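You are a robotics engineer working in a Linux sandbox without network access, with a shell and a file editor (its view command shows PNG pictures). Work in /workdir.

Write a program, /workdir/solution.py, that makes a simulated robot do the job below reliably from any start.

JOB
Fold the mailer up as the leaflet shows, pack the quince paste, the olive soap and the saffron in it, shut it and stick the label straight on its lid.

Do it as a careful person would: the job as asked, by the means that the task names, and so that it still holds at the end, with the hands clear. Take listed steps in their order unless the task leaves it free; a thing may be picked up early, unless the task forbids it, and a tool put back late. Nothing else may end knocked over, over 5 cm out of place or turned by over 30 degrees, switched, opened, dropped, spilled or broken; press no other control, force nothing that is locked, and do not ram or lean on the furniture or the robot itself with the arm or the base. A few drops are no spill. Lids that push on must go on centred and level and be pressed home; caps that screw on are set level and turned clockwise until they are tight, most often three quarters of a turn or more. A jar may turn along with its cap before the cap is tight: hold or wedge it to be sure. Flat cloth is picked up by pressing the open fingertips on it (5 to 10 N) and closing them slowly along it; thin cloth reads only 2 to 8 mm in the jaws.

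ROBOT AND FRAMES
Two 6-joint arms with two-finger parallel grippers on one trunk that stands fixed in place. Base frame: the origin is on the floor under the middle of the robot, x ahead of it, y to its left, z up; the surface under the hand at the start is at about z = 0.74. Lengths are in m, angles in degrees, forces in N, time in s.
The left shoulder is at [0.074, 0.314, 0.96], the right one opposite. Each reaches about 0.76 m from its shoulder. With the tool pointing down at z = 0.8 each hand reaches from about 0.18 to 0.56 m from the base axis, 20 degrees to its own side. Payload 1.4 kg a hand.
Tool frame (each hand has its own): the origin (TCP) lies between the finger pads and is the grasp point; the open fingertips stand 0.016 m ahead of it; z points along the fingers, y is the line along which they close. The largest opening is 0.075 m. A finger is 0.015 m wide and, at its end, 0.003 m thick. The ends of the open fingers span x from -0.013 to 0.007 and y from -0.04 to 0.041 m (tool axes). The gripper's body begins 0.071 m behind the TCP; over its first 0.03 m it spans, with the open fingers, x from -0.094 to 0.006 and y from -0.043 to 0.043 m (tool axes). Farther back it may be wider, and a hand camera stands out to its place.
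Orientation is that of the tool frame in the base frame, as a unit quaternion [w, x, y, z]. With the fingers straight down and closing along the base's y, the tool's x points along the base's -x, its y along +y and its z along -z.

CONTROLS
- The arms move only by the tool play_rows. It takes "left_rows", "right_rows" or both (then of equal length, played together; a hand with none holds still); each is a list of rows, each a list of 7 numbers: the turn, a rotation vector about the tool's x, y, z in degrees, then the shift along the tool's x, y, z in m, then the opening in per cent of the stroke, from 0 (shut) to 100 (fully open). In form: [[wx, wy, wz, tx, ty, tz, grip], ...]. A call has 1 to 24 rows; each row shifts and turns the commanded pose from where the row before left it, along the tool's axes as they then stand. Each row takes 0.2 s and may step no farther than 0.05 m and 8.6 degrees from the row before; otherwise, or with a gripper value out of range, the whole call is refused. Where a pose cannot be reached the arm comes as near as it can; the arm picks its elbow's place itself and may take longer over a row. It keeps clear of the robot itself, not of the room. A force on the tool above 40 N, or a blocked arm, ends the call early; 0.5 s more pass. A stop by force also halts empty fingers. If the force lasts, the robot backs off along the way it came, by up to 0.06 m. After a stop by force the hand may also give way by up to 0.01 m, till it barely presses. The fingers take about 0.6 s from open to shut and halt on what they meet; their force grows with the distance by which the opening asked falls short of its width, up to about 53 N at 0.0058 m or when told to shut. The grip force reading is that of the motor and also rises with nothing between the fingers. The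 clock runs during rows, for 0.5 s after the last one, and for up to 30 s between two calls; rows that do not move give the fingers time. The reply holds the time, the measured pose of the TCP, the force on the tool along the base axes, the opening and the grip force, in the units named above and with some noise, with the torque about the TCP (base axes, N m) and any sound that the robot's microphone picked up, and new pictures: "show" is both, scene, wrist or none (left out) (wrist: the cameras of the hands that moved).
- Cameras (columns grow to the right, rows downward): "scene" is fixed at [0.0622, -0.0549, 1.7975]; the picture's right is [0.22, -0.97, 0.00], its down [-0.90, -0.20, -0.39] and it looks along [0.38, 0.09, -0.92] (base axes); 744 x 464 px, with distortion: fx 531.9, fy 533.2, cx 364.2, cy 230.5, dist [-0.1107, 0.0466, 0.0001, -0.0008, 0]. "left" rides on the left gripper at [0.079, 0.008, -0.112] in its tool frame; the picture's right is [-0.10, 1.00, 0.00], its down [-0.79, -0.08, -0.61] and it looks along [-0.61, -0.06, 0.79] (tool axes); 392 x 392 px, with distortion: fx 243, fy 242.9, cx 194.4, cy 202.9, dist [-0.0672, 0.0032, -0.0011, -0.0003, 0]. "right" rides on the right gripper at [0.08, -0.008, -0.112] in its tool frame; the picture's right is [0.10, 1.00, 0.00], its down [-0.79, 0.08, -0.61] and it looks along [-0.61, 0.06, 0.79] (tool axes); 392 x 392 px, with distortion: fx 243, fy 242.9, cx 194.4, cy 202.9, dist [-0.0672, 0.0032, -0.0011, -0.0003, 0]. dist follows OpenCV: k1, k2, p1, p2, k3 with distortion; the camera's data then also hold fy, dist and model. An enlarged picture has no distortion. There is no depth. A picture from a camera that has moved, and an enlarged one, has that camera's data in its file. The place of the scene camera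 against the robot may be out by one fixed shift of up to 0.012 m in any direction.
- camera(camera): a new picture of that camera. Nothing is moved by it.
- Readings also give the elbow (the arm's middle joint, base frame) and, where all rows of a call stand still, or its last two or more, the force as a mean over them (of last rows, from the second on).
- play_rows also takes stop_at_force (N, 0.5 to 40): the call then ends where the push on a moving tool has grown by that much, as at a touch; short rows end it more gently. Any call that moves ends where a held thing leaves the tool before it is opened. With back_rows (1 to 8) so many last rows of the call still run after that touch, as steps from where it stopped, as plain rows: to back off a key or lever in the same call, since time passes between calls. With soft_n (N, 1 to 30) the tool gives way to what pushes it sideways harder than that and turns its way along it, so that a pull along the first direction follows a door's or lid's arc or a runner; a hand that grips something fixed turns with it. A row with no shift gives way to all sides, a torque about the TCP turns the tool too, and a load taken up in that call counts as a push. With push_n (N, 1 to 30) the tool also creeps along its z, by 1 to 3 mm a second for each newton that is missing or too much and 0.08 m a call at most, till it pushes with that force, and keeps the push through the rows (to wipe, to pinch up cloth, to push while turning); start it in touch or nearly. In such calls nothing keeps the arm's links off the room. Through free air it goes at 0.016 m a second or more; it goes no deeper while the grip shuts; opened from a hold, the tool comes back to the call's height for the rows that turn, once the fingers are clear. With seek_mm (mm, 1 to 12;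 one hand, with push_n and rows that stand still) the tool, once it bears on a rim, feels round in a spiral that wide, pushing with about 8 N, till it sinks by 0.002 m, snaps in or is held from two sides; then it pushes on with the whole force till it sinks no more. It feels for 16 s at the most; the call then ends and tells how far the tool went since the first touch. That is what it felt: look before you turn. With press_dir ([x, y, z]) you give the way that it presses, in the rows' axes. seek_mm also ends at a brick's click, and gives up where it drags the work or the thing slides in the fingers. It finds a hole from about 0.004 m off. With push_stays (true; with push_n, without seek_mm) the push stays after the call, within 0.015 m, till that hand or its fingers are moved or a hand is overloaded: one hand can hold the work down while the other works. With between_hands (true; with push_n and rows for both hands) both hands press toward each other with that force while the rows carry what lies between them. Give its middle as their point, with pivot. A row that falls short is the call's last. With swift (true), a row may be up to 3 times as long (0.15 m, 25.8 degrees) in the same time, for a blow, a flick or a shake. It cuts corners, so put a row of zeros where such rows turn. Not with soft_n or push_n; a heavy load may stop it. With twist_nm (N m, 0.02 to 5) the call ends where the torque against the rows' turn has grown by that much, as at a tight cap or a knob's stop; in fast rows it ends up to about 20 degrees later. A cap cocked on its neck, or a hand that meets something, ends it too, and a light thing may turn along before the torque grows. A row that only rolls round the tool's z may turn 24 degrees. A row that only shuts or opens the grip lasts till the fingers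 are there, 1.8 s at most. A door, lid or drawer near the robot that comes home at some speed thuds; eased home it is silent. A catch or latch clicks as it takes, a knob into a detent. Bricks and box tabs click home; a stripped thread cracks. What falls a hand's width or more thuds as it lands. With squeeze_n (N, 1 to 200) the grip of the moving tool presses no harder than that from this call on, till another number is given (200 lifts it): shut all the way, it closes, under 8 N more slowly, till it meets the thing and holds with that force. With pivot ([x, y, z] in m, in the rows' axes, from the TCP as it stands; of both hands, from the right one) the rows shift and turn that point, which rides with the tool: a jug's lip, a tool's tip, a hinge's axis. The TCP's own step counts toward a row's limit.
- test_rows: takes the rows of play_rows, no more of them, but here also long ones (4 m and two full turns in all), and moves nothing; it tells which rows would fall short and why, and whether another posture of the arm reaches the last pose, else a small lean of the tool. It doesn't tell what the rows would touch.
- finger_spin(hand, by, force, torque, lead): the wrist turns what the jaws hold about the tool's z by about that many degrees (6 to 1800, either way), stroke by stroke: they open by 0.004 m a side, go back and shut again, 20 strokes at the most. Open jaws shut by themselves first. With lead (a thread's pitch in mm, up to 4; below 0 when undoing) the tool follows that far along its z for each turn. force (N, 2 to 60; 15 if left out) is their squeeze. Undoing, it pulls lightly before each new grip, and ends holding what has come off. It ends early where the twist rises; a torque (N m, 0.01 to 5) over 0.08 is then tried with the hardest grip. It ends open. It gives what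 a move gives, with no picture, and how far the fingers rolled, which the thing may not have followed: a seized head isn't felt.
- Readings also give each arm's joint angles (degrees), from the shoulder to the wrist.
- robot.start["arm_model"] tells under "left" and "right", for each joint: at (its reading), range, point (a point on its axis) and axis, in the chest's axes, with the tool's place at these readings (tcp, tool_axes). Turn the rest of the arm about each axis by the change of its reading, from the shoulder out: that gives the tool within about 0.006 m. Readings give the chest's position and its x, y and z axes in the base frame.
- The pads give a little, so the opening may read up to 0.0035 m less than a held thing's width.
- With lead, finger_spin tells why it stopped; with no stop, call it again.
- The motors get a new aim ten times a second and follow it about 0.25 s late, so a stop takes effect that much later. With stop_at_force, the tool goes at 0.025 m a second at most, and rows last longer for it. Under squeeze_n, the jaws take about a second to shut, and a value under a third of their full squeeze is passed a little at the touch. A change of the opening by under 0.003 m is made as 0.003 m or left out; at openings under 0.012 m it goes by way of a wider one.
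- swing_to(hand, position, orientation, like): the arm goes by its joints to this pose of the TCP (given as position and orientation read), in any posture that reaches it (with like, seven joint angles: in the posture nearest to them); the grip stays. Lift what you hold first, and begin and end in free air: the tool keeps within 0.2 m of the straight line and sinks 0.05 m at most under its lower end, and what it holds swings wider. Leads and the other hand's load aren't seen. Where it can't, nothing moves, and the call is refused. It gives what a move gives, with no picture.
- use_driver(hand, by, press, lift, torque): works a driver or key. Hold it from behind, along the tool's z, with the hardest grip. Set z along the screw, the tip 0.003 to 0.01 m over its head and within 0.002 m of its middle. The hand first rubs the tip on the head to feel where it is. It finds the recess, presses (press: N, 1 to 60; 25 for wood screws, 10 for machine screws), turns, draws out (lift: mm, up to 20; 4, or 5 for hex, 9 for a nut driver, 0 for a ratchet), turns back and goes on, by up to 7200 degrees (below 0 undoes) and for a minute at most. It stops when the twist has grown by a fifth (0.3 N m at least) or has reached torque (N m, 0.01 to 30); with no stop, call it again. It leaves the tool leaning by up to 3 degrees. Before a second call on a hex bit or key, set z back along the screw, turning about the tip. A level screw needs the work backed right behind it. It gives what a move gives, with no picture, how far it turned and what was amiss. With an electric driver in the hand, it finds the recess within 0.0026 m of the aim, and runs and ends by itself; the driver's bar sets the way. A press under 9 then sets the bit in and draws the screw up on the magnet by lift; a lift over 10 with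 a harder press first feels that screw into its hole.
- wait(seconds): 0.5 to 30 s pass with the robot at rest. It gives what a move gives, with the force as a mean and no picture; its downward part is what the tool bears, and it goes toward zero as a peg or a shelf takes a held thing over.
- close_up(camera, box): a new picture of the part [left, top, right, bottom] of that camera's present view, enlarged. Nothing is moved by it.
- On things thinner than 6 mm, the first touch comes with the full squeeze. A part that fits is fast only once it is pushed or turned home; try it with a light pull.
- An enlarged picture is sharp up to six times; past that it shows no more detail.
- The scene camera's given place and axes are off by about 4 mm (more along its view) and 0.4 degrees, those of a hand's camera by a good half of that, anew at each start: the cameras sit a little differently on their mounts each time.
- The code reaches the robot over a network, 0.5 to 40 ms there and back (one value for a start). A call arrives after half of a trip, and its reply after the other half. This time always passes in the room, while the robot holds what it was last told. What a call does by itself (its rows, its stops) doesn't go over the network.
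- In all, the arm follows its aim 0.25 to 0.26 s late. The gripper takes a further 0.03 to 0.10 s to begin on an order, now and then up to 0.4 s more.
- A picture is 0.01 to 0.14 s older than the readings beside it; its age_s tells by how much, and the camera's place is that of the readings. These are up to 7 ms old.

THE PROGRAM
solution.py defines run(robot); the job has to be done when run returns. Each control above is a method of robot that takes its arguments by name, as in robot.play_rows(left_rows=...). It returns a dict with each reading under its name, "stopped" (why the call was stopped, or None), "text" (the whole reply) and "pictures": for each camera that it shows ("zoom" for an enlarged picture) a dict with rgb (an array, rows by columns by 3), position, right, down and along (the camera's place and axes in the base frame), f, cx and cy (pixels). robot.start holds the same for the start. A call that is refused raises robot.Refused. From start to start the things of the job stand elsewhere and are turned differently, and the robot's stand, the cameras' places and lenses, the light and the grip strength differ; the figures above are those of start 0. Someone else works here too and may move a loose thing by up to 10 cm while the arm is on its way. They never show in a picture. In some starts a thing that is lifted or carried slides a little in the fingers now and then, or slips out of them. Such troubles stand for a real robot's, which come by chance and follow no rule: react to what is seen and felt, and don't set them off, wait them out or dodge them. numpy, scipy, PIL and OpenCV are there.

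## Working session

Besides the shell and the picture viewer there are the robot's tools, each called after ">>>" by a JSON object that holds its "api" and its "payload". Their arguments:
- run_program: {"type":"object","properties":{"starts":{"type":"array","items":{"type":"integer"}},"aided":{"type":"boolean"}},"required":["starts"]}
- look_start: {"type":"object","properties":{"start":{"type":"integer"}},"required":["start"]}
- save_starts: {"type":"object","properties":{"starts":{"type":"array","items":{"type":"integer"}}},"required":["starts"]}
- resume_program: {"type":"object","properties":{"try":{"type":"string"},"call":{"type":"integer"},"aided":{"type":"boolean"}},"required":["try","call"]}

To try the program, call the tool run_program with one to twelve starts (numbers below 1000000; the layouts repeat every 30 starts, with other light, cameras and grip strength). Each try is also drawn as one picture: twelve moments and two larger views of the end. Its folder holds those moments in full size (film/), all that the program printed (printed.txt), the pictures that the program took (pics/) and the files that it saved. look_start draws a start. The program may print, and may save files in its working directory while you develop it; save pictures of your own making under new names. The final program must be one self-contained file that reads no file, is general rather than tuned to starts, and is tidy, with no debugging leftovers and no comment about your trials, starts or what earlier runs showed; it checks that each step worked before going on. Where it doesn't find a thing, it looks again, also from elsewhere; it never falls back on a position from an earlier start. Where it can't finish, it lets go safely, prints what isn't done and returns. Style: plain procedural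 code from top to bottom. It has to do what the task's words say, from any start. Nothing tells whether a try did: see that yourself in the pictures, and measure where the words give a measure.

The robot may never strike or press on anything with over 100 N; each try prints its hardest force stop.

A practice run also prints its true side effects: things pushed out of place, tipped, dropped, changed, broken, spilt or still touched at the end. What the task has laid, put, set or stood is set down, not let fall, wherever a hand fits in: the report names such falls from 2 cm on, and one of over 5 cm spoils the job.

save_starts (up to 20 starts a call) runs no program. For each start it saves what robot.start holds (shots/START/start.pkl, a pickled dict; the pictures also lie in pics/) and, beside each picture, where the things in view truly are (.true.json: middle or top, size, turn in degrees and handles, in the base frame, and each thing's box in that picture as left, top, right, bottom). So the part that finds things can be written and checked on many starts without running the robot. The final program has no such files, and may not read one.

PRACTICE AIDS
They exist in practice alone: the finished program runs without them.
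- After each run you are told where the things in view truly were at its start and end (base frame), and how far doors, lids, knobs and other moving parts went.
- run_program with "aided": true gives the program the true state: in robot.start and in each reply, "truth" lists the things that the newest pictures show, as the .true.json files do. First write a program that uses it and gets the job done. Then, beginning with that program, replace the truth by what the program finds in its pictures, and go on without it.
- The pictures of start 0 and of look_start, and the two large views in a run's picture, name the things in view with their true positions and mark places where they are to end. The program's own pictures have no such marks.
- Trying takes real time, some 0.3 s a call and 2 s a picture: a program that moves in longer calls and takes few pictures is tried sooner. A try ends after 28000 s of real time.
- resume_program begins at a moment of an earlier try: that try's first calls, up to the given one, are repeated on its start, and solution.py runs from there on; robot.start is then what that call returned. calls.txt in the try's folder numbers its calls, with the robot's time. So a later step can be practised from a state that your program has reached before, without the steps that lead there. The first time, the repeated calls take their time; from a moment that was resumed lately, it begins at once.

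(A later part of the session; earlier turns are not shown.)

```bash
cd /workdir; cat src/5_goods.py src/8_run.py
```

```text
# ---------------------------------------------------------------- handling the cartons

PLATE = shift([0.057, 0, 0.845]), (0.2, 1.0, 0.05)
FINGER_SECTIONS = ((0, -.008, .003), (.015, -.018, .005), (.03, -.028, .007), (.045, -.042, .013), (.058, -.057, .018),
                   (.073, -.092, .024), (.105, -.094, .024))  # distance from the end, far edge, thickness


def hand_points(gap):
    fingers = [(x, s * (gap / 2 + thick), -d) for s in (1, -1) for d, edge, thick in FINGER_SECTIONS
               for x in np.linspace(edge, 0.006, 4)]
    camera = list(itertools.product((0.066, 0.104), (-0.022, 0.022), (-0.116, -0.152)))
    wrist = list(itertools.product((-0.075, -0.013), (-0.031, 0.031), (-0.16, -0.21)))
    return np.array(fingers + camera + wrist)


def room_at(points, but):
    """How near these points come to any of the things but some."""
    return min((distance_to(*thing, points) for name, thing in S["things"].items() if name not in but), default=1.0)


def fits(hand, T, gap, but=(), room=0.006):
    """Whether the hand reaches T with ease and keeps clear of the robot and of all things but some."""
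    points = apply(T, hand_points(gap))
    if room_at(points, but) < room:
        return False
    q, miss = best_joints(hand, T)
    low, high = limits(hand)
    return (miss < 0.1 and min(*(q - low), *(high - q)) > 2
            and distance_to(*PLATE, points - S[hand]["errors"][6:9]) > 0.015
            and distance_to(*PLATE, chain(hand, q)[1][3:5]) > 0.065)


def carton_grip(bearing, lean):
    """The hand's pose in the frame of a carton's foot; it points along the bearing and leans back from it."""
    u, (c, s) = rot(UP, bearing) @ X, cos_sin(lean)
    return frame(tool_axes(s * u - c * UP, -u), 0.006 * s * u + (0.004 + 0.006 * s) * UP)


def width_of(name, bearing):
    return SIZES[name][1 - round(bearing / 90) % 2]


def can_grip(name, hand, C, bearing, lean, skew=0):
    T, gap = C @ carton_grip(bearing + skew, lean), min(width_of(name, bearing) + 0.022, STROKE)
    way = [raised(T, height) for height in (0.12, 0.06, 0)]
    return all(fits(hand, T, gap, but=[name]) for T in way[::-1]) and allowed(hand, way, gap)


def packing_grip(name, C):
    """A grip (hand, bearing, lean) with which the carton at C goes into the mailer, or None."""
    hand, bearings, leans = ("right", (90, 270), (15, 8, 0)) if name == "saffron" else ("left", (0, 180), (28, 22, 35))
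    grips = [(hand, bearing, lean) for lean in leans for bearing in bearings]
    return next((grip for grip in grips if can_grip(name, hand, C, *grip[1:])), None)


def any_grip(name, C):
    """Any grip (hand, bearing, lean, skew) on the carton at C, or None; the jaws turn it straight by the skew."""
    hand = "right" if name == "saffron" else "left"
    bearings = (0, 180) if name == "quince paste" else (0, 180, 90, 270)
    grips = [(hand, b, lean, skew) for skew in (0, 15, -15, 25, -25) for lean in (20, 5, 35, 45, 55) for b in bearings]
    return next((grip for grip in grips if can_grip(name, hand, C, *grip[1:])), None)


def out_of_the_way(name, C):
    y = apply(C, corners(SIZES[name]))[:, 1]
    return y.max() < -0.14 if name == "saffron" else y.min() > 0.44


def waiting_place(name, hand, bearing, lean):
    """A free place beside the work where this grip can set the carton down, and from which it can be packed."""
    ys = (-0.21, -0.26, -0.31, -0.36, -0.41) if hand == "right" else (0.49, 0.52)
    spots = sorted(itertools.product(np.arange(0.38, 0.56, 0.02), ys), key=lambda p: abs(p[0] - 0.38) + abs(p[1]))
    for (x, y), turn in itertools.product(spots, (0, -30, 30, -60, 60)):
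        out = np.array([x, y, 0]) - shoulder(hand)
        C = level(x, y, np.degrees(np.arctan2(out[1], out[0])) + turn - bearing, TABLE)
        if (room_at(rim(C, SIZES[name]), [name]) > 0.03 and out_of_the_way(name, C)
                and can_grip(name, hand, C, bearing, lean) and packing_grip(name, C)):
            return C
    raise Trouble(f"there is no room for the {name}")


def shove(name):
    """Tips a standing carton over, or draws a flat one by its top to where it can be gripped; tells whether there is room."""
    C, size = S["things"][name]
    flat, hand = size == SIZES[name], nearer_hand(C)
    out = unit(C[:3, 3] - TABLE * UP - shoulder(hand))
    moves = [distance * rot(UP, bearing) @ X for distance in (0.06, 0.1) for bearing in (0, 45, -45, 90, -90, 135, -135, 180)]
    for move in moves if flat else (size[2] * C[:3, 1], -size[2] * C[:3, 1]):
        goal, u = shift(move) @ C, unit(move)
        if room_at(rim(goal, SIZES[name]), [name]) < 0.01 or goal[0, 3] < min(C[0, 3], 0.36) or flat and not any_grip(name, goal):
            continue
        for lean, roll in itertools.product((0, 0.4, 0.8, -0.5, -0.8), (0, 90, -90)):
            spot = size[2] * UP if flat else (size[2] - 0.012) * UP - (size[1] / 2 + 0.02) * u
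            start = resting(frame(tool_axes(lean * out - UP, rot(UP, roll) @ -out), C[:3, 3] + spot))
            end = shift(move if flat else 0.6 * move + 0.014 * u) @ start
            way = [shift(0.04 * out + 0.08 * UP) @ start, raised(start, 0.012), start, end, raised(end, 0.07)]
            if all(fits(hand, T, 0.0, [name]) for T in way) and allowed(hand, way, 0.0):
                down, along = -4 * flat * UP, 2 * flat * S["M"][:3, :3].T @ u
                fly(hand, way[0], gap=0.0)
                go(hand, [way[1], start, (start, down), (start, down + along), (end, down + along)], step=0.006, hold=1)
                go(hand, [end, way[-1]], step=0.02)
                fly(hand, parked(hand), hold=1)
                return True
    return False


def pick(name, hand, bearing, lean, skew=0):
    """Takes the carton up, unless a last look from close by shows it elsewhere; tells whether the hand holds it."""
    C, G, width = S["things"][name][0], carton_grip(bearing + skew, lean), width_of(name, bearing)
    fly(hand, [raised(C @ G, 0.12), raised(C @ G, 0.06)], gap=min(width + 0.025, STROKE))
    seen, size = fit_thing(name, snapshot(hand), C, 0.4) or (None, None)
    if size == SIZES[name] and np.all(np.less(apart(C, seen), (0.015, 12))):
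        go(hand, [raised(seen @ G, 0.025), seen @ G], step=0.012, hold=1)
        go(hand, seen @ G, gap=width - 0.004, squeeze_n=7, hold=3)
        if -0.003 < opening(hand) - width < 0.0015:
            S["load"], S["taken"] = hand, (seen @ G, width)
            go(hand, raised(seen @ G, 0.11), step=0.02)
            return True
        go(hand, seen @ G, gap=min(width + 0.02, STROKE), hold=1)
    go(hand, raised(C @ G, 0.12), step=0.025)
    fly(hand, parked(hand), hold=1)
    return False


def set_down(hand, way, width):
    """Lowers the carton along the way and opens the jaws just wide enough to leave it."""
    go(hand, way, step=0.004, hold=1)
    S["load"] = None
    go(hand, aimed(hand), gap=width + 0.006, hold=1)


def put_back(hand):
    """Returns the carton in the hand to where it was taken from."""
    T, width = S["taken"]
    try:
        go(hand, raised(pose(hand), max(TABLE + 0.11 - pose(hand)[2, 3], 0)), step=0.02)
        fly(hand, raised(T, 0.11))
        set_down(hand, T, width)
    except Trouble as trouble:
        print(f"The carton can't be put back: {trouble}.")


def after_slip(hand):
    S["load"] = None
    T = aimed(hand)
    go(hand, raised(T, max(TABLE + 0.11 - T[2, 3], 0)), step=0.025)
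    fly(hand, parked(hand), hold=1)


def set_aside(name):
    """Moves a carton towards where it can wait and be packed from; tells whether a hand could get at it."""
    C, size = S["things"][name]
    grip = any_grip(name, C) if size == SIZES[name] else None
    if grip is None:
        return shove(name)
    hand, bearing, lean, _ = grip
    T = waiting_place(name, hand, bearing, lean) @ carton_grip(bearing, lean)
    try:
        if pick(name, *grip):
            fly(hand, raised(T, 0.11))
            go(hand, raised(T, 0.015), step=0.02)
            set_down(hand, T, width_of(name, bearing))
            go(hand, raised(T, 0.1), step=0.025)
            fly(hand, parked(hand), hold=1)
    except Slip:
        after_slip(hand)
    return True


def clear_table():
    """Finds the cartons and the feeder, and moves those cartons that lie in the way of the folding."""
    find("label")
    for _ in range(12):
        astray = [name for name in CARTONS if not out_of_the_way(name, find(name)) or S["things"][name][1] != SIZES[name]]
        if not astray:
            return
        require(any(set_aside(name) for name in astray), f"no hand gets at the {astray[0]}")
    raise Trouble("the cartons stay in the way")


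def inside(name):
    """Whether the carton lies within the mailer's walls."""
    x, y, _ = apply(np.linalg.inv(S["M"]), S["things"][name][0][:3, 3])
    return abs(x) < 0.075 and abs(y) < 0.045


def stow(name, hand, bearing, lean, xs):
    """Brings the carton in over the front wall, lowers it at the first of the xs and slides it to the last."""
    def place(x, height):
        turn, y = (90, 0.004) if hand == "left" else (180, 0.0)
        return S["M"] @ level(x, y, turn - bearing, CARD / 2 + height)

    def spot(x, height):
        return place(x, height) @ carton_grip(bearing, lean)
    above = shifted(spot(xs[0], 0.085), -0.006 * Y)
    before = shifted(above, [SIGN[hand] * 0.03, -0.045, 0.01])
    aside = shifted(before, SIGN[hand] * 0.17 * X)
    fly(hand, aside)
    go(hand, [before, above, spot(xs[0], 0.02)], step=0.02)
    set_down(hand, [spot(xs[0], 0.002), spot(xs[-1], 0.002), spot(xs[-1], 0.0)], width_of(name, bearing))
    go(hand, spot(xs[-1], 0.075), step=0.025)
    seen = fit_thing(name, snapshot(hand), place(xs[-1], 0.0), 0.3)
    go(hand, [before, aside], step=0.025)
    park()
    S["things"][name] = seen or (place(xs[-1], 0.0), SIZES[name])
    return seen


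def pack(name, xs):
    """Puts a carton into the mailer, its long side from front to back."""
    for _ in range(7):
        grip = packing_grip(name, find(name))
        if inside(name):
            return
        if grip is None or S["things"][name][1] != SIZES[name]:
            require(set_aside(name), f"no hand gets at the {name}")
            continue
        fly(OTHER[grip[0]], standby(OTHER[grip[0]]), hold=1)
        see()
        try:
            if pick(name, *grip) and stow(name, *grip, xs) and inside(name):
                return
        except Slip:
            after_slip(grip[0])
        park()
    raise Trouble(f"the {name} could not be packed")
# ---------------------------------------------------------------- the job

STEPS = [(survey, "find the mailer"), (clear_table, "clear the place of work"), (lay_out, "lay the blank out"),
         (lift_flaps, "break the first creases"), (fold_back_wall, "fold the back wall"),
         (fold_front_wall, "fold the front wall"), (turn_to_robot, "turn the mailer"),
         (fold_right_side, "fold the right side"), (fold_left_side, "fold the left side"), (pack_cartons, "pack the cartons"), (fold_wings, "fold the wings"),
         (shut_lid, "shut the lid"), (stick_label, "stick the label on")]


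def withdraw():
    """Takes all force off, lets go of everything and brings the hands well clear of the mailer."""
    if S["load"]:
        put_back(S["load"])
    for hand in sorted(HANDS, key=lambda hand: bool(S["held"]) and hand == S["held"][0]):
        T, gap = pose(hand), min(opening(hand) + 0.014, STROKE)
        clear = backed(T, 0.06)
        high = frame(standby(hand)[:3, :3], [*np.clip(clear[:2, 3], (0.28, -0.4), (0.42, 0.5)), TABLE + 0.27])
        for move in (lambda: go(hand, T, hold=1), lambda: go(hand, T, gap=gap, hold=2, squeeze_n=200),
                     lambda: go(hand, clear, step=0.015), lambda: fly(hand, [high, parked(hand)], hold=1)):
            try:
                move()
            except Trouble as trouble:
                print(f"The {hand} hand is hindered: {trouble}.")
    S.update(held=None, load=None)


def take_stock():
    """Looks afresh at a mailer that is partly folded."""
    if S["angles"]:
        stand_by()
        see({name: S["angles"][name] for name in loose_creases()})


def attempt(step, tries=3):
    """Runs a step, and again from where things stand if it fails; tells whether it is done."""
    for again in range(tries):
        try:
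            if again:
                take_stock()
            step()
            return True
        except Trouble as trouble:
            print(f"Trouble: {trouble}.")
            withdraw()
    return False


def run(robot):
    begin(robot)
    for k, (step, _) in enumerate(STEPS):
        if not attempt(step):
            print(f"Not done: {', '.join(name for _, name in STEPS[k:])}.")
            return
    print("The mailer is folded, packed, shut and labelled.")
```

```bash
cd /workdir; cat src/6_fold.py
```

```text
# ---------------------------------------------------------------- laying the blank out

WORK_PLACE = level(0.41, 0.10, 0)
ROOM = cv2.distanceTransform(1 - blank_mask(0, 0.4, 0.002), cv2.DIST_L2, 5) * 0.002
FINGERS = np.array([(x, y, -d) for d in np.arange(0, 0.07, 0.002) for x in np.linspace(0.006, -0.008 - 0.67 * d, 5)
                    for y in np.array([-1, 1]) * np.interp(d, [0, 0.03, 0.07], [0.003, 0.007, 0.022])])


def next_place(obstacles):
    """Where one stroke should take the blank: on towards the work place, and clear of the obstacles."""
    def cost(goal):
        cells = [apply(np.linalg.inv(M), obstacles)[:, 1::-1] / 0.002 + 200 for M in between(S["M"], goal, 5)]
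        room = np.array([ROOM[tuple(np.int32(np.clip(c, 0, 400)).T)].min() for c in cells])
        distance, angle = apart(goal, WORK_PLACE)
        return 4 * np.maximum(0.02 - room, 0).sum() + distance * np.interp(angle, [10, 40], [1, 0.4]) + 0.003 * angle
    yaw = yaw_of(S["M"])
    turns = np.clip(-yaw, -48, 48) * np.array([1, 0.6, 0.3, 0])
    goals = [level(x, y, yaw + turn) for x in np.arange(0.32, 0.48, 0.015) for y in np.arange(0.0, 0.21, 0.02)
             for turn in turns]
    return min((goal for goal in goals if apart(S["M"], goal)[0] < 0.13), key=cost)


def drag(goal, force=8):
    """Slides and turns the blank with one fingertip of each hand pressed on it."""
    start, turn = S["M"], yaw_of(np.linalg.inv(S["M"]) @ goal)
    ahead, down, ways = np.clip(0.38 - min(start[0, 3], goal[0, 3]), 0, 0.05), [], []
    for hand in HANDS:
        spot = start[:3, :3].T @ rot(UP, 12 - turn / 2) @ [ahead, -0.095 * SIGN[hand], CARD / 2]
        points = np.array([apply(M, spot) for M in [start, *between(start, goal, 8)]])
        out = (points - shoulder(hand)) * [1, 1, 0]
        lean = max(0.1, 3 * (np.linalg.norm(out, axis=1).max() - 0.44))
        R = tool_axes(lean * unit(out.mean(0)) + 0.1 * SIGN[hand] * Y - UP, -X)
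        down.append(resting(frame(R, points[0])))
        ways.append([(resting(frame(R, b)), force * (0.55 * start[:3, :3].T @ unit(b - a) - UP))
                     for a, b in zip(points, points[1:])])
    fly("left", *(raised(T, 0.04) for T in down), gap=0.0)
    go("left", *([T, (T, -force * UP)] for T in down))
    go("left", *ways, step=0.012, hold=2)
    go("left", *([aimed(hand), raised(aimed(hand), 0.04)] for hand in HANDS), step=0.02)
    park()


def lay_out():
    """Brings the blank to the work place, its lid to the left, and refines the arms' calibration there."""
    obstacles = np.vstack([find_leaflet(), *(rim(*thing) for thing in S["things"].values())])
    find_blank()
    for _ in range(14):
        goal = next_place(obstacles)
        if np.all(np.less(apart(S["M"], goal), (0.015, 8))):
            break
        drag(goal)
        if find_blank() and np.all(np.less(apart(S["M"], WORK_PLACE), (0.03, 10))):
            break
    require(np.all(np.less(apart(S["M"], WORK_PLACE), (0.035, 10))), "the blank can't be brought to the work place")
    for hand in HANDS:
        sight(hand, VIEWS[3:])


# ---------------------------------------------------------------- the front and back walls

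def press(hand, spot, pointing, force, via=(0, -0.02, 0.06), camera=-X):
    """Holds the card down with the shut fingers."""
    T = resting(at(spot, pointing, camera))
    fly(hand, shifted(T, via), gap=0.0)
    go(hand, [raised(T, 0.01), T, (raised(T, -0.001), -force * UP)], step=0.015)


def unpress(hand, via=(0, -0.02, 0.07)):
    T = aimed(hand)
    go(hand, [T, raised(T, 0.012), shifted(T, via)], step=0.025)


def against(name, angles, spot, R):
    """The pose in which the shut fingers just touch the panel's outer face at spot, and the way into that face."""
    F = panel_frames({**S["angles"], **angles})[name]
    points = FINGERS @ (F[:3, :3].T @ R).T + [*spot, 0]
    depth = max(p[2] for p in points if within(name, p)) + CARD / 2
    return S["M"] @ frame(R, apply(F, [*spot, -depth])), F[:3, 2]


def sweep(name, spot, keys, axes, step=8):
    """A way that pushes a panel round its crease; each key is its angle, the force and what `axes` takes."""
    keys, way = np.array(keys, float), []
    for a, b in zip(keys, keys[1:]):
        for angle, force, *attitude in np.linspace(a, b, int(abs(b[0] - a[0]) / step) + 2)[bool(way):]:
            T, inward = against(name, {name: angle}, spot, axes(*attitude))
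            way.append((T, force * inward))
    return way


def break_crease(name, along, length, hand="left", angle=55):
    """Lifts a flat flap: one finger pins its crease, the other grips its edge, and the hand rolls over."""
    _, point, axis, _ = PANELS[name]
    out, crease = np.cross(UP, axis), point + along * X
    pointing, arm = -UP - 0.05 * out, S[hand]
    inner = -np.sign(tool_axes(pointing, -X)[:, 1] @ out)

    def astride(gap, height):
        return finger(at(crease + (gap / 2 - 0.0005) * out + height * UP, pointing, -X), x=-0.001)

    def rolled(degrees):
        load = np.interp(degrees, [20, 45], [1, 0.55]) * (-22 * UP - out)
        return turned(astride(length, 0), crease - 0.002 * out, axis, degrees), load
    wide = min(length + 0.011, STROKE)
    fly(hand, astride(wide - 0.007, 0.03), gap=wide)
    arm["contact"] = np.array([-0.001, 0, 0])
    low = astride(wide - 0.007, 0)
    go(hand, [raised(low, 0.007), raised(low, 0.003), low, (low, -UP), (low, -12 * UP)])
    arm["contact"] = np.array([-0.001, inner * length / 4, 0])
    go(hand, (astride(length, 0), -14 * UP), gap=0.0, squeeze_n=8, hold=2)
    go(hand, rolled(0), squeeze_n=12, hold=2)
    arm["contact"] = np.array([-0.001, inner * (length / 2 + 0.002), 0])
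    go(hand, [rolled(b) for b in (0, 3, 6, 9, 12, 14)])
    go(hand, [rolled(b) for b in (14, 14, 17, 20, 23, 26, 30, *np.linspace(35, angle, 4))], squeeze_n=18, hold=3)
    go(hand, turned(astride(length + 0.008, 0.003), crease, axis, angle), gap=STROKE, squeeze_n=200, hold=1)
    arm["contact"] = np.zeros(3)
    fly(hand, turned(astride(length + 0.008, 0.06), crease, axis, angle / 2))
    stand_by()


def fold(name, usual, least, action, tries=3):
    """Repeats the action till the crease is seen to rest at the least angle; `usual` is where it is looked for."""
    for _ in range(tries):
        if S["angles"].setdefault(name, 0) < least:
            action()
            see({name: usual})
    require(S["angles"][name] >= least, f"the {name} doesn't stay folded")


def lift_flaps():
    """Leaves the front wall and the tuck flap standing off the table, so that a finger can get under them."""
    fold("front", 22, 15, lambda: break_crease("front", -0.045, 0.0643), tries=5)
    fold("tuck", 20, 14, lambda: break_crease("tuck", 0.0, 0.0589), tries=5)


def behind_back(radius, angle, force, inward=0.0, steep=0.55):
    """The left fingers at this radius and angle from the back wall's crease, pushing round it."""
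    r = rot(X, angle) @ Y
    return at([0.02, 0.054, 0] + radius * r, [0.4, -0.75, -steep], -X), force * np.cross(X, r) - inward * r


def tuck_grip(back, tuck, radius=0.033, lid=0.0):
    """The left hand's pose that pinches the tuck flap from its free edge."""
    F = panel_frames({"back": back, "lid": lid, "tuck": tuck})["tuck"]
    return S["M"] @ F @ frame(tool_axes([0.5, -0.87, 0], -X), [-0.015, 0.2237 + radius, 0])


def pinch_tuck():
    back, lid, tuck = (S["angles"].get(name, 0.0) for name in ("back", "lid", "tuck"))
    end = tuck_grip(back, 30, lid=lid)
    way = [frame(end[:3, :3], tuck_grip(back, tuck, radius, lid)[:3, 3]) for radius in (0.095, 0.07, 0.052)]
    fly("left", raised(way[0], 0.015), gap=0.026)
    go("left", [way[0], way[1], (way[2], NO_FORCE, 0.026), (end, NO_FORCE, 0.018)], hold=1)
    go("left", end, gap=0.0, squeeze_n=200, hold=1)
    require(opening("left") > 0.001, "the tuck flap is not between the fingers")


def raise_back():
    """Draws the tuck flap up and pulls the lid taut by it, so that only the back wall's crease gives."""
    def drawn(angle, pull=0.0, bend=0.0, gap=0.0):
        r = rot(X, angle) @ Y
        return tuck_grip(angle, np.interp(angle, [0, 60], [30, 5])), pull * r + bend * np.cross(X, r), gap
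    start = max(S["angles"].get("back", 0.0) + 0.6 * S["angles"].get("lid", 0.0), 0.0)
    press("right", (-0.02, 0.025, CARD / 2), [0.15, 0.4, -0.9], 20)
    pinch_tuck()
    go("left", [drawn(start, 3), drawn(start + 4, 5, 0.5), *(drawn(a, 5, 1.7) for a in np.linspace(start + 12, 102, 10))],
       (aimed("right"), -20 * UP - 2 * Y), step=0.016, hold=3)
    require(opening("left") > 0.001, "the tuck flap has left the fingers")
    go("left", [drawn(90, 1, 0.7), drawn(75, 0, 0.3), drawn(55)], step=0.025)
    go("left", [drawn(55, gap=0.02)] * 2 + [backed(drawn(55)[0], 0.045)], step=0.02)
    S["angles"].update(back=52, lid=0, tuck=15)


def crease_back():
    """Bends the back wall far over, so that it springs back to upright."""
    fly("left", behind_back(0.25, 33, 0, 0, 0.4)[0], gap=0.0)
    go("left", [behind_back(0.14, 28, 0, 0, 0.3), behind_back(0.054, 36, 0, 0, 0.3)], step=0.025)
    if S["right"]["push"].any():
        unpress("right", (0, -0.03, 0.02))
    else:
        fly("right", at([-0.04, -0.06, 0.09], [0.45, 0.7, -0.63], -X))
    press("right", (-0.04, -0.03, CARD / 2), [0.45, 0.7, -0.63], 14, (0, -0.005, 0.02))
    go("left", [behind_back(*key) for key in ((0.054, 80, 2.5, 1, 0.4), (0.054, 100, 4.5, 1, 0.55), (0.055, 115, 4.5, 1, 0.8),
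                                              (0.055, 125, 4.5, 1, 0.8), (0.055, 132, 4.5, 1, 0.8))])
    go("left", [behind_back(0.057, 138, 8, 1, 0.8), behind_back(0.057, 147, 16, -2, 0.9)], (aimed("right"), -6 * UP),
       step=0.004, hold=3)
    for force in (20, 24, 28):
        go("left", behind_back(0.057, 150, force, -3, 0.9), hold=5)
        if fingertip("left")[2] < 0.027:
            break
    pause(4)
    go("left", [behind_back(0.055, angle, force, 0, 0.7)
                for angle, force in ((140, 4), (125, 2), (110, 1), (95, 0), (80, 0), (70, 0))], step=0.012)
    go("left", backed(aimed("left"), 0.08), step=0.03)
    unpress("right")
    stand_by()


def fold_back_wall():
    S["angles"] = {"back": 0, "lid": 0, **S["angles"]}
    if S["angles"]["back"] < 42:
        if S["angles"]["back"] + S["angles"]["lid"] < 8:
            lift_flaps()
        raise_back()
    crease_back()
    see({"back": 88, "lid": -12, "tuck": 15, "left back ear": -35, "right back ear": -35})
    require(S["angles"]["back"] > 65, "the back wall doesn't stay up")


def pass_the_lid():
    """Takes the left hand over the upright lid if it is behind it."""
    if fingertip("left")[1] > 0.12:
        fly("left", [at([-0.1, 0.22, 0.27], [0.5, -0.2, -0.8], -X), at([-0.1, -0.01, 0.25], [0.5, 0, -0.8], -X)])


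def push_front_wall(top=148):
    """Holds the floor down and bends the front wall far over, so that it springs back to upright."""
    def way(keys, step=8):
        return sweep("front", (0.05, -0.108), keys, lambda y, z: tool_axes([0.1, y, z], -X), step)
    start, steep, flat = S["angles"]["front"], (0.57, -0.82), (0.75, -0.66)
    pass_the_lid()
    press("left", (-0.035, 0.018, CARD / 2), [0.4, 0.08, -0.85], 22)
    rising = way([(start, 0, *steep), (start + 20, 3.5, *steep), (max(70, start + 30), 4.5, *steep), (133, 4.5, *flat)], 6)
    fly("right", shifted(rising[0][0], [0, -0.015, 0.05]), gap=0.0)
    go("right", [shifted(rising[0][0], -0.014 * Y), rising[0][0]], step=0.012)
    go("right", rising)
    go("right", way([(133, 4.5, *flat), (140, 9, *flat), (top, 18, *flat)], 4), (aimed("left"), -10 * UP), hold=3)
    pause(3)
    go("right", way([(top, 14, *flat), (138, 4, *flat), (100, 0, *flat), (65, 0, *flat)], 15), step=0.012)
    go("right", backed(aimed("right"), 0.07), step=0.03)
    unpress("left", (0, -0.02, 0.1))
    fly("left", at([-0.13, -0.01, 0.26], [0.5, 0, -0.8], -X), standby("right"), hold=1)


def fold_front_wall():
    S["angles"].update({"left front ear": -28, "right front ear": -28})
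    fold("front", 86, 68, push_front_wall, tries=2)


# ---------------------------------------------------------------- holding and carrying the mailer

def pinch(hand, x=0.055, lean=0.6, wall=88, height=0.036):
    """Takes hold of the front wall, which the hand will keep at the angle `wall` once the mailer is set down."""
    s = SIGN[hand]

    def grip(angle):
        return panel_frames({"front": angle})["front"] @ frame(tool_axes([-s * lean, 1, 0], s * X), [s * x, -0.054 - height, 0])
    loose = grip(S["angles"]["front"])
    fly(hand, shifted(S["M"] @ loose, [0, -0.007, 0.06]), gap=0.034)
    go(hand, S["M"] @ loose, step=0.015)
    go(hand, S["M"] @ loose, gap=0.0, squeeze_n=200, hold=1)
    require(opening(hand) > 0.001, "the front wall is not between the fingers")
    S["held"], S["angles"]["front"] = (hand, loose, grip(wall)), wall


def follow():
    """Takes the mailer's pose from the hand that holds it."""
    hand, _, firm = S["held"]
    T = pose(hand)
    yaw = yaw_of(T @ np.linalg.inv(firm))
    S["M"] = level(*(T[:3, 3] - rot(UP, yaw) @ firm[:3, 3])[:2], yaw)


def carry(goal, rise=0.01):
    """Carries the mailer just clear of the table and holds it down at the goal."""
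    hand, loose, firm = S["held"]
    way = [raised(M @ loose, rise) for M in [S["M"], *between(S["M"], goal, 8)]]
    go(hand, [aimed(hand), *way, goal @ loose, (goal @ firm, -8 * UP)], step=0.015, turn=6, hold=1)
    require(opening(hand) > 0.001, "the mailer has left the fingers")
    follow()


def let_go():
    hand, _, firm = S["held"]
    go(hand, S["M"] @ firm)
    go(hand, aimed(hand), gap=0.019, hold=1)
    go(hand, backed(aimed(hand), 0.06), step=0.025)
    S["held"] = None


def hand_over(hand, goal, **grip):
    """Lets the mailer go, looks where it stands, takes it with this hand and sets it down at the goal."""
    if S["held"]:
        let_go()
    stand_by()
    see()
    pinch(hand, **grip)
    carry(goal)


def turn_to_robot():
    pass_the_lid()
    pinch("left", 0.045, 0.35)
    carry(level(0.42, 0.15, -98))


# ---------------------------------------------------------------- the ears and the side walls

def leaning(s, outward, back, camera):
    """Tool axes for the mailer's side s: the hand leans outward and to the back; camera is that one's bearing."""
    mirror = np.array([s, 1, 1])
    return tool_axes(-mirror * [*np.tan(np.radians([outward, back])), 1], mirror * (rot(UP, camera) @ X))


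def push_ear(hand, wall, top=155):
    """Bends an ear far in, so that it springs back to square."""
    s, name = SIGN[hand], f"{hand} {wall} ear"
    start = S["angles"][name]
    if wall == "back":
        spot, last = (0.124 * s, 0.071), (33, -40, 265)
        keys = [(20, 2, 44, -10, 285), (45, 2.3, 42, -28, 270), (75, 2.5, 38, -40, 255), (top, 2.8, *last)]
        first = (44, 0, 285) if start < 10 else keys[1][2:]
    else:
        spot, last = (0.125 * s, -0.087), (34, -7, 330)
        keys, first = [(20, 2, *last), (90, 2.3, *last), (top - 5, 2.3, *last)], last
    keys = [(start - 18, 0, *first), (start, 0, *first), *(key for key in keys if key[0] > start + 10)]
    way = sweep(name, spot, keys, lambda *attitude: leaning(s, *attitude))
    fly(hand, shifted(backed(way[0][0], 0.04), [0.02 * s, 0, 0.03]), gap=0.0)
    go(hand, way[0][0], step=0.02)
    go(hand, way, step=0.01, feel=hand)
    pause(2)
    go(hand, sweep(name, spot, [keys[-1], (110, 0.5, *last), (65, 0, *last)], lambda *attitude: leaning(s, *attitude), 15),
       step=0.015)
    go(hand, backed(aimed(hand), 0.06), step=0.03)
    fly(hand, standby(hand), hold=1)


def fold_ears(hand):
    ears = [f"{hand} {wall} ear" for wall in ("back", "front")]
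    see({ear: S["angles"][ear] for ear in ears})
    for ear in ears:
        fold(ear, 87, 66, lambda: push_ear(hand, ear.split()[1]), tries=2)


def stand_back_wall_up(hand):
    """Draws the lid forward by its wing; the back wall has to be upright for a side to close over its ear."""
    s = SIGN[hand]
    way = [against(f"{hand} wing", {"back": angle, "lid": -10}, (0.127 * s, 0.178), leaning(s, 55, -15, 290))[0]
           for angle in (62, 70, 78, 84, 90)]
    fly(hand, shifted(way[0], [0.035 * s, 0, 0.02]), gap=0.0)
    go(hand, way, step=0.015, hold=1)
    go(hand, [way[1], shifted(way[1], [0.035 * s, 0, 0.02])], step=0.012)


def roll_side(hand):
    """Tips the mailer to get under its side flap, pushes that up, and rolls it in over the ears with open jaws."""
    s, (holder, loose, firm) = SIGN[hand], S["held"]

    def tip(x, z, lean, force=(0, 0), gap=0.0, y=-0.008):
        R = leaning(s, lean, np.interp(lean, [15, 45], [-26, -15]), np.interp(lean, [40, 48], [270, 290]))
        T = finger(S["M"] @ frame(R, [s * x, y, z]), y=-np.sign(R[0, 1]) * s * gap / 2)
        return T, np.array([s * force[0], 0, force[1]]), gap

    def circling(centre, radius, angle, lean, force, gap=0.0, back=0.0):
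        c, d = cos_sin(angle)
        return tip(centre[0] + radius * c, centre[1] + radius * d, lean, (-force * d - back, force * c), gap)

    def rolled(angle, lean, back=4):
        radius = np.interp(angle, [160, 220], [0.04, 0.046])
        gap = (0.008 - radius * cos_sin(angle)[0]) / cos_sin(lean)[0]
        return circling((0.088, 0.067), radius, angle, lean, 4, min(gap, STROKE), back)

    def tipped(angle):
        return turned(S["M"] @ firm, -0.093 * s * X, -s * Y, angle), -6 * UP
    outer, bent = S["angles"].get(f"{hand} outer", 0), sum(S["angles"].get(f"{hand} {part}", 0) for part in ("top", "inner"))
    rising = [((0.093, 0), 0.104, angle, lean, 1.2, gap)
              for angle, lean, gap in ((38, 48, 0), (50, 48, 0), (62, 48, 0), (72, 47, 0.03), (82, 45, 0.06), (92, 44, STROKE))]
    over = [((0.089, 0.067), 0.04, angle, 44, force, STROKE) for angle, force in ((105, 2), (120, 3), (135, 3.5), (150, 4))]
    if bent > 70:
        rising, over = [], [((0.089 + out, 0.067 + out / 3), 0.04, 150, 44, 0, STROKE) for out in (0.06, 0.03)] + over[-1:]
        fly(hand, raised(circling(*over[0])[0], 0.03), gap=STROKE)
    elif outer > 28:
        fly(hand, tip(0.26, 0.04, 48)[0], gap=0.0)
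        go(hand, tip(0.195, 0.025, 48), step=0.015)
    else:
        fly(hand, tip(0.24, 0.046, 48, y=-0.022)[0], gap=0.0)
        go(holder, [tipped(angle) for angle in (0, 5, 10, 16)], step=0.015, hold=1)
        go(hand, tip(0.198, 0.042, 48, y=-0.015), step=0.015)
        go(hand, [tip(0.194, 0.046, 48, (0, 0.5)), tip(0.192, 0.05, 48, (0, 1)), tip(0.19, 0.053, 48, (-0.5, 1.2)),
                  tip(0.187, 0.055, 48, (-0.5, 1.2))],
           [tipped(11), tipped(7), tipped(3), (S["M"] @ firm, s * X - 10 * UP)], step=0.003)
    follow()
    rising, over = ([circling(*key) for key in keys] for keys in (rising, over))
    go(hand, rising + over, (S["M"] @ firm, 2 * s * X - 11 * UP), step=0.006, feel=hand)
    go(hand, [rolled(*key) for key in ((162, 44, 1), (174, 42, 2), (186, 38, 3), (198, 31), (210, 24), (222, 16), (235, 8, 3))],
       step=0.005)


def latch_side(hand):
    """Squeezes the rolled side upright, then draws it down in a light grip till its tabs click into their slots."""
    s, clicks = SIGN[hand], S["clicks"]

    def jaws(z, force, gap, lean=0):
        place = [s * (0.0947 - max(gap, 0.01) / 2), -0.008, z]
        return S["M"] @ frame(leaning(s, lean, -26, 270), place), -s * X * (gap > 0.015) - force * UP, gap
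    go(hand, jaws(0.014, 2, 0.037), (aimed(OTHER[hand]), -12 * UP), step=0.004, hold=1, squeeze_n=200)
    pause(3)
    moves = [([jaws(0.015, -0.5, gap)], 200) for gap in np.arange(0.0305, 0.014, -0.0031)]
    for lean in D["leans"][hand]:
        moves += [([jaws(0.017, 0, 0)] * 3, 200), ([jaws(0.017, 0, 0.014)] * 2 + [jaws(0.034, 0, 0.014)], 200),
                  ([jaws(0.034, 0, 0)] * 4 + [jaws(0.034, 4, 0), jaws(0.018, 5, 0, lean)], 4)]
    for way, squeeze in moves:
        if S["clicks"] == clicks:
            go(hand, way, step=0.003, hold=1, squeeze_n=squeeze)
    free = jaws(0.02, 0, 0)[0]
    go(hand, [(free, NO_FORCE, 0.026)] * 3 + [raised(free, 0.072)], step=0.025, squeeze_n=200)
    fly(hand, standby(hand), hold=1)
    require(S["clicks"] > clicks, f"the {hand} side's tabs don't click")


def fold_side(hand, goal, **grip):
    """Folds the ears of one side in and rolls the side over them, while the other hand holds the mailer at the goal."""
    if hand in S["latched"]:
        return
    hand_over(OTHER[hand], goal, **grip)
    if S["angles"].get(f"{hand} outer", 0) < 28:
        fold_ears(hand)
    stand_back_wall_up(hand)
    S["angles"].update({f"{hand} {part}": S["angles"].get(f"{hand} {part}", 0) for part in ("outer", "top", "inner")})
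    roll_side(hand)
    S["angles"].update({f"{hand} outer": 52, f"{hand} top": 54, f"{hand} inner": 62})
    latch_side(hand)
    S["latched"].append(hand)
    S["angles"].update({"back": 90, "front": 90, f"{hand} front ear": 90, f"{hand} back ear": 90,
                        f"{hand} outer": 90, f"{hand} top": 80, f"{hand} inner": 99})


def fold_right_side():
    fold_side("right", level(0.42, 0.15, -98))


def fold_left_side():
    fold_side("left", level(0.42, 0.11, -86), x=0.045, wall=90)
```

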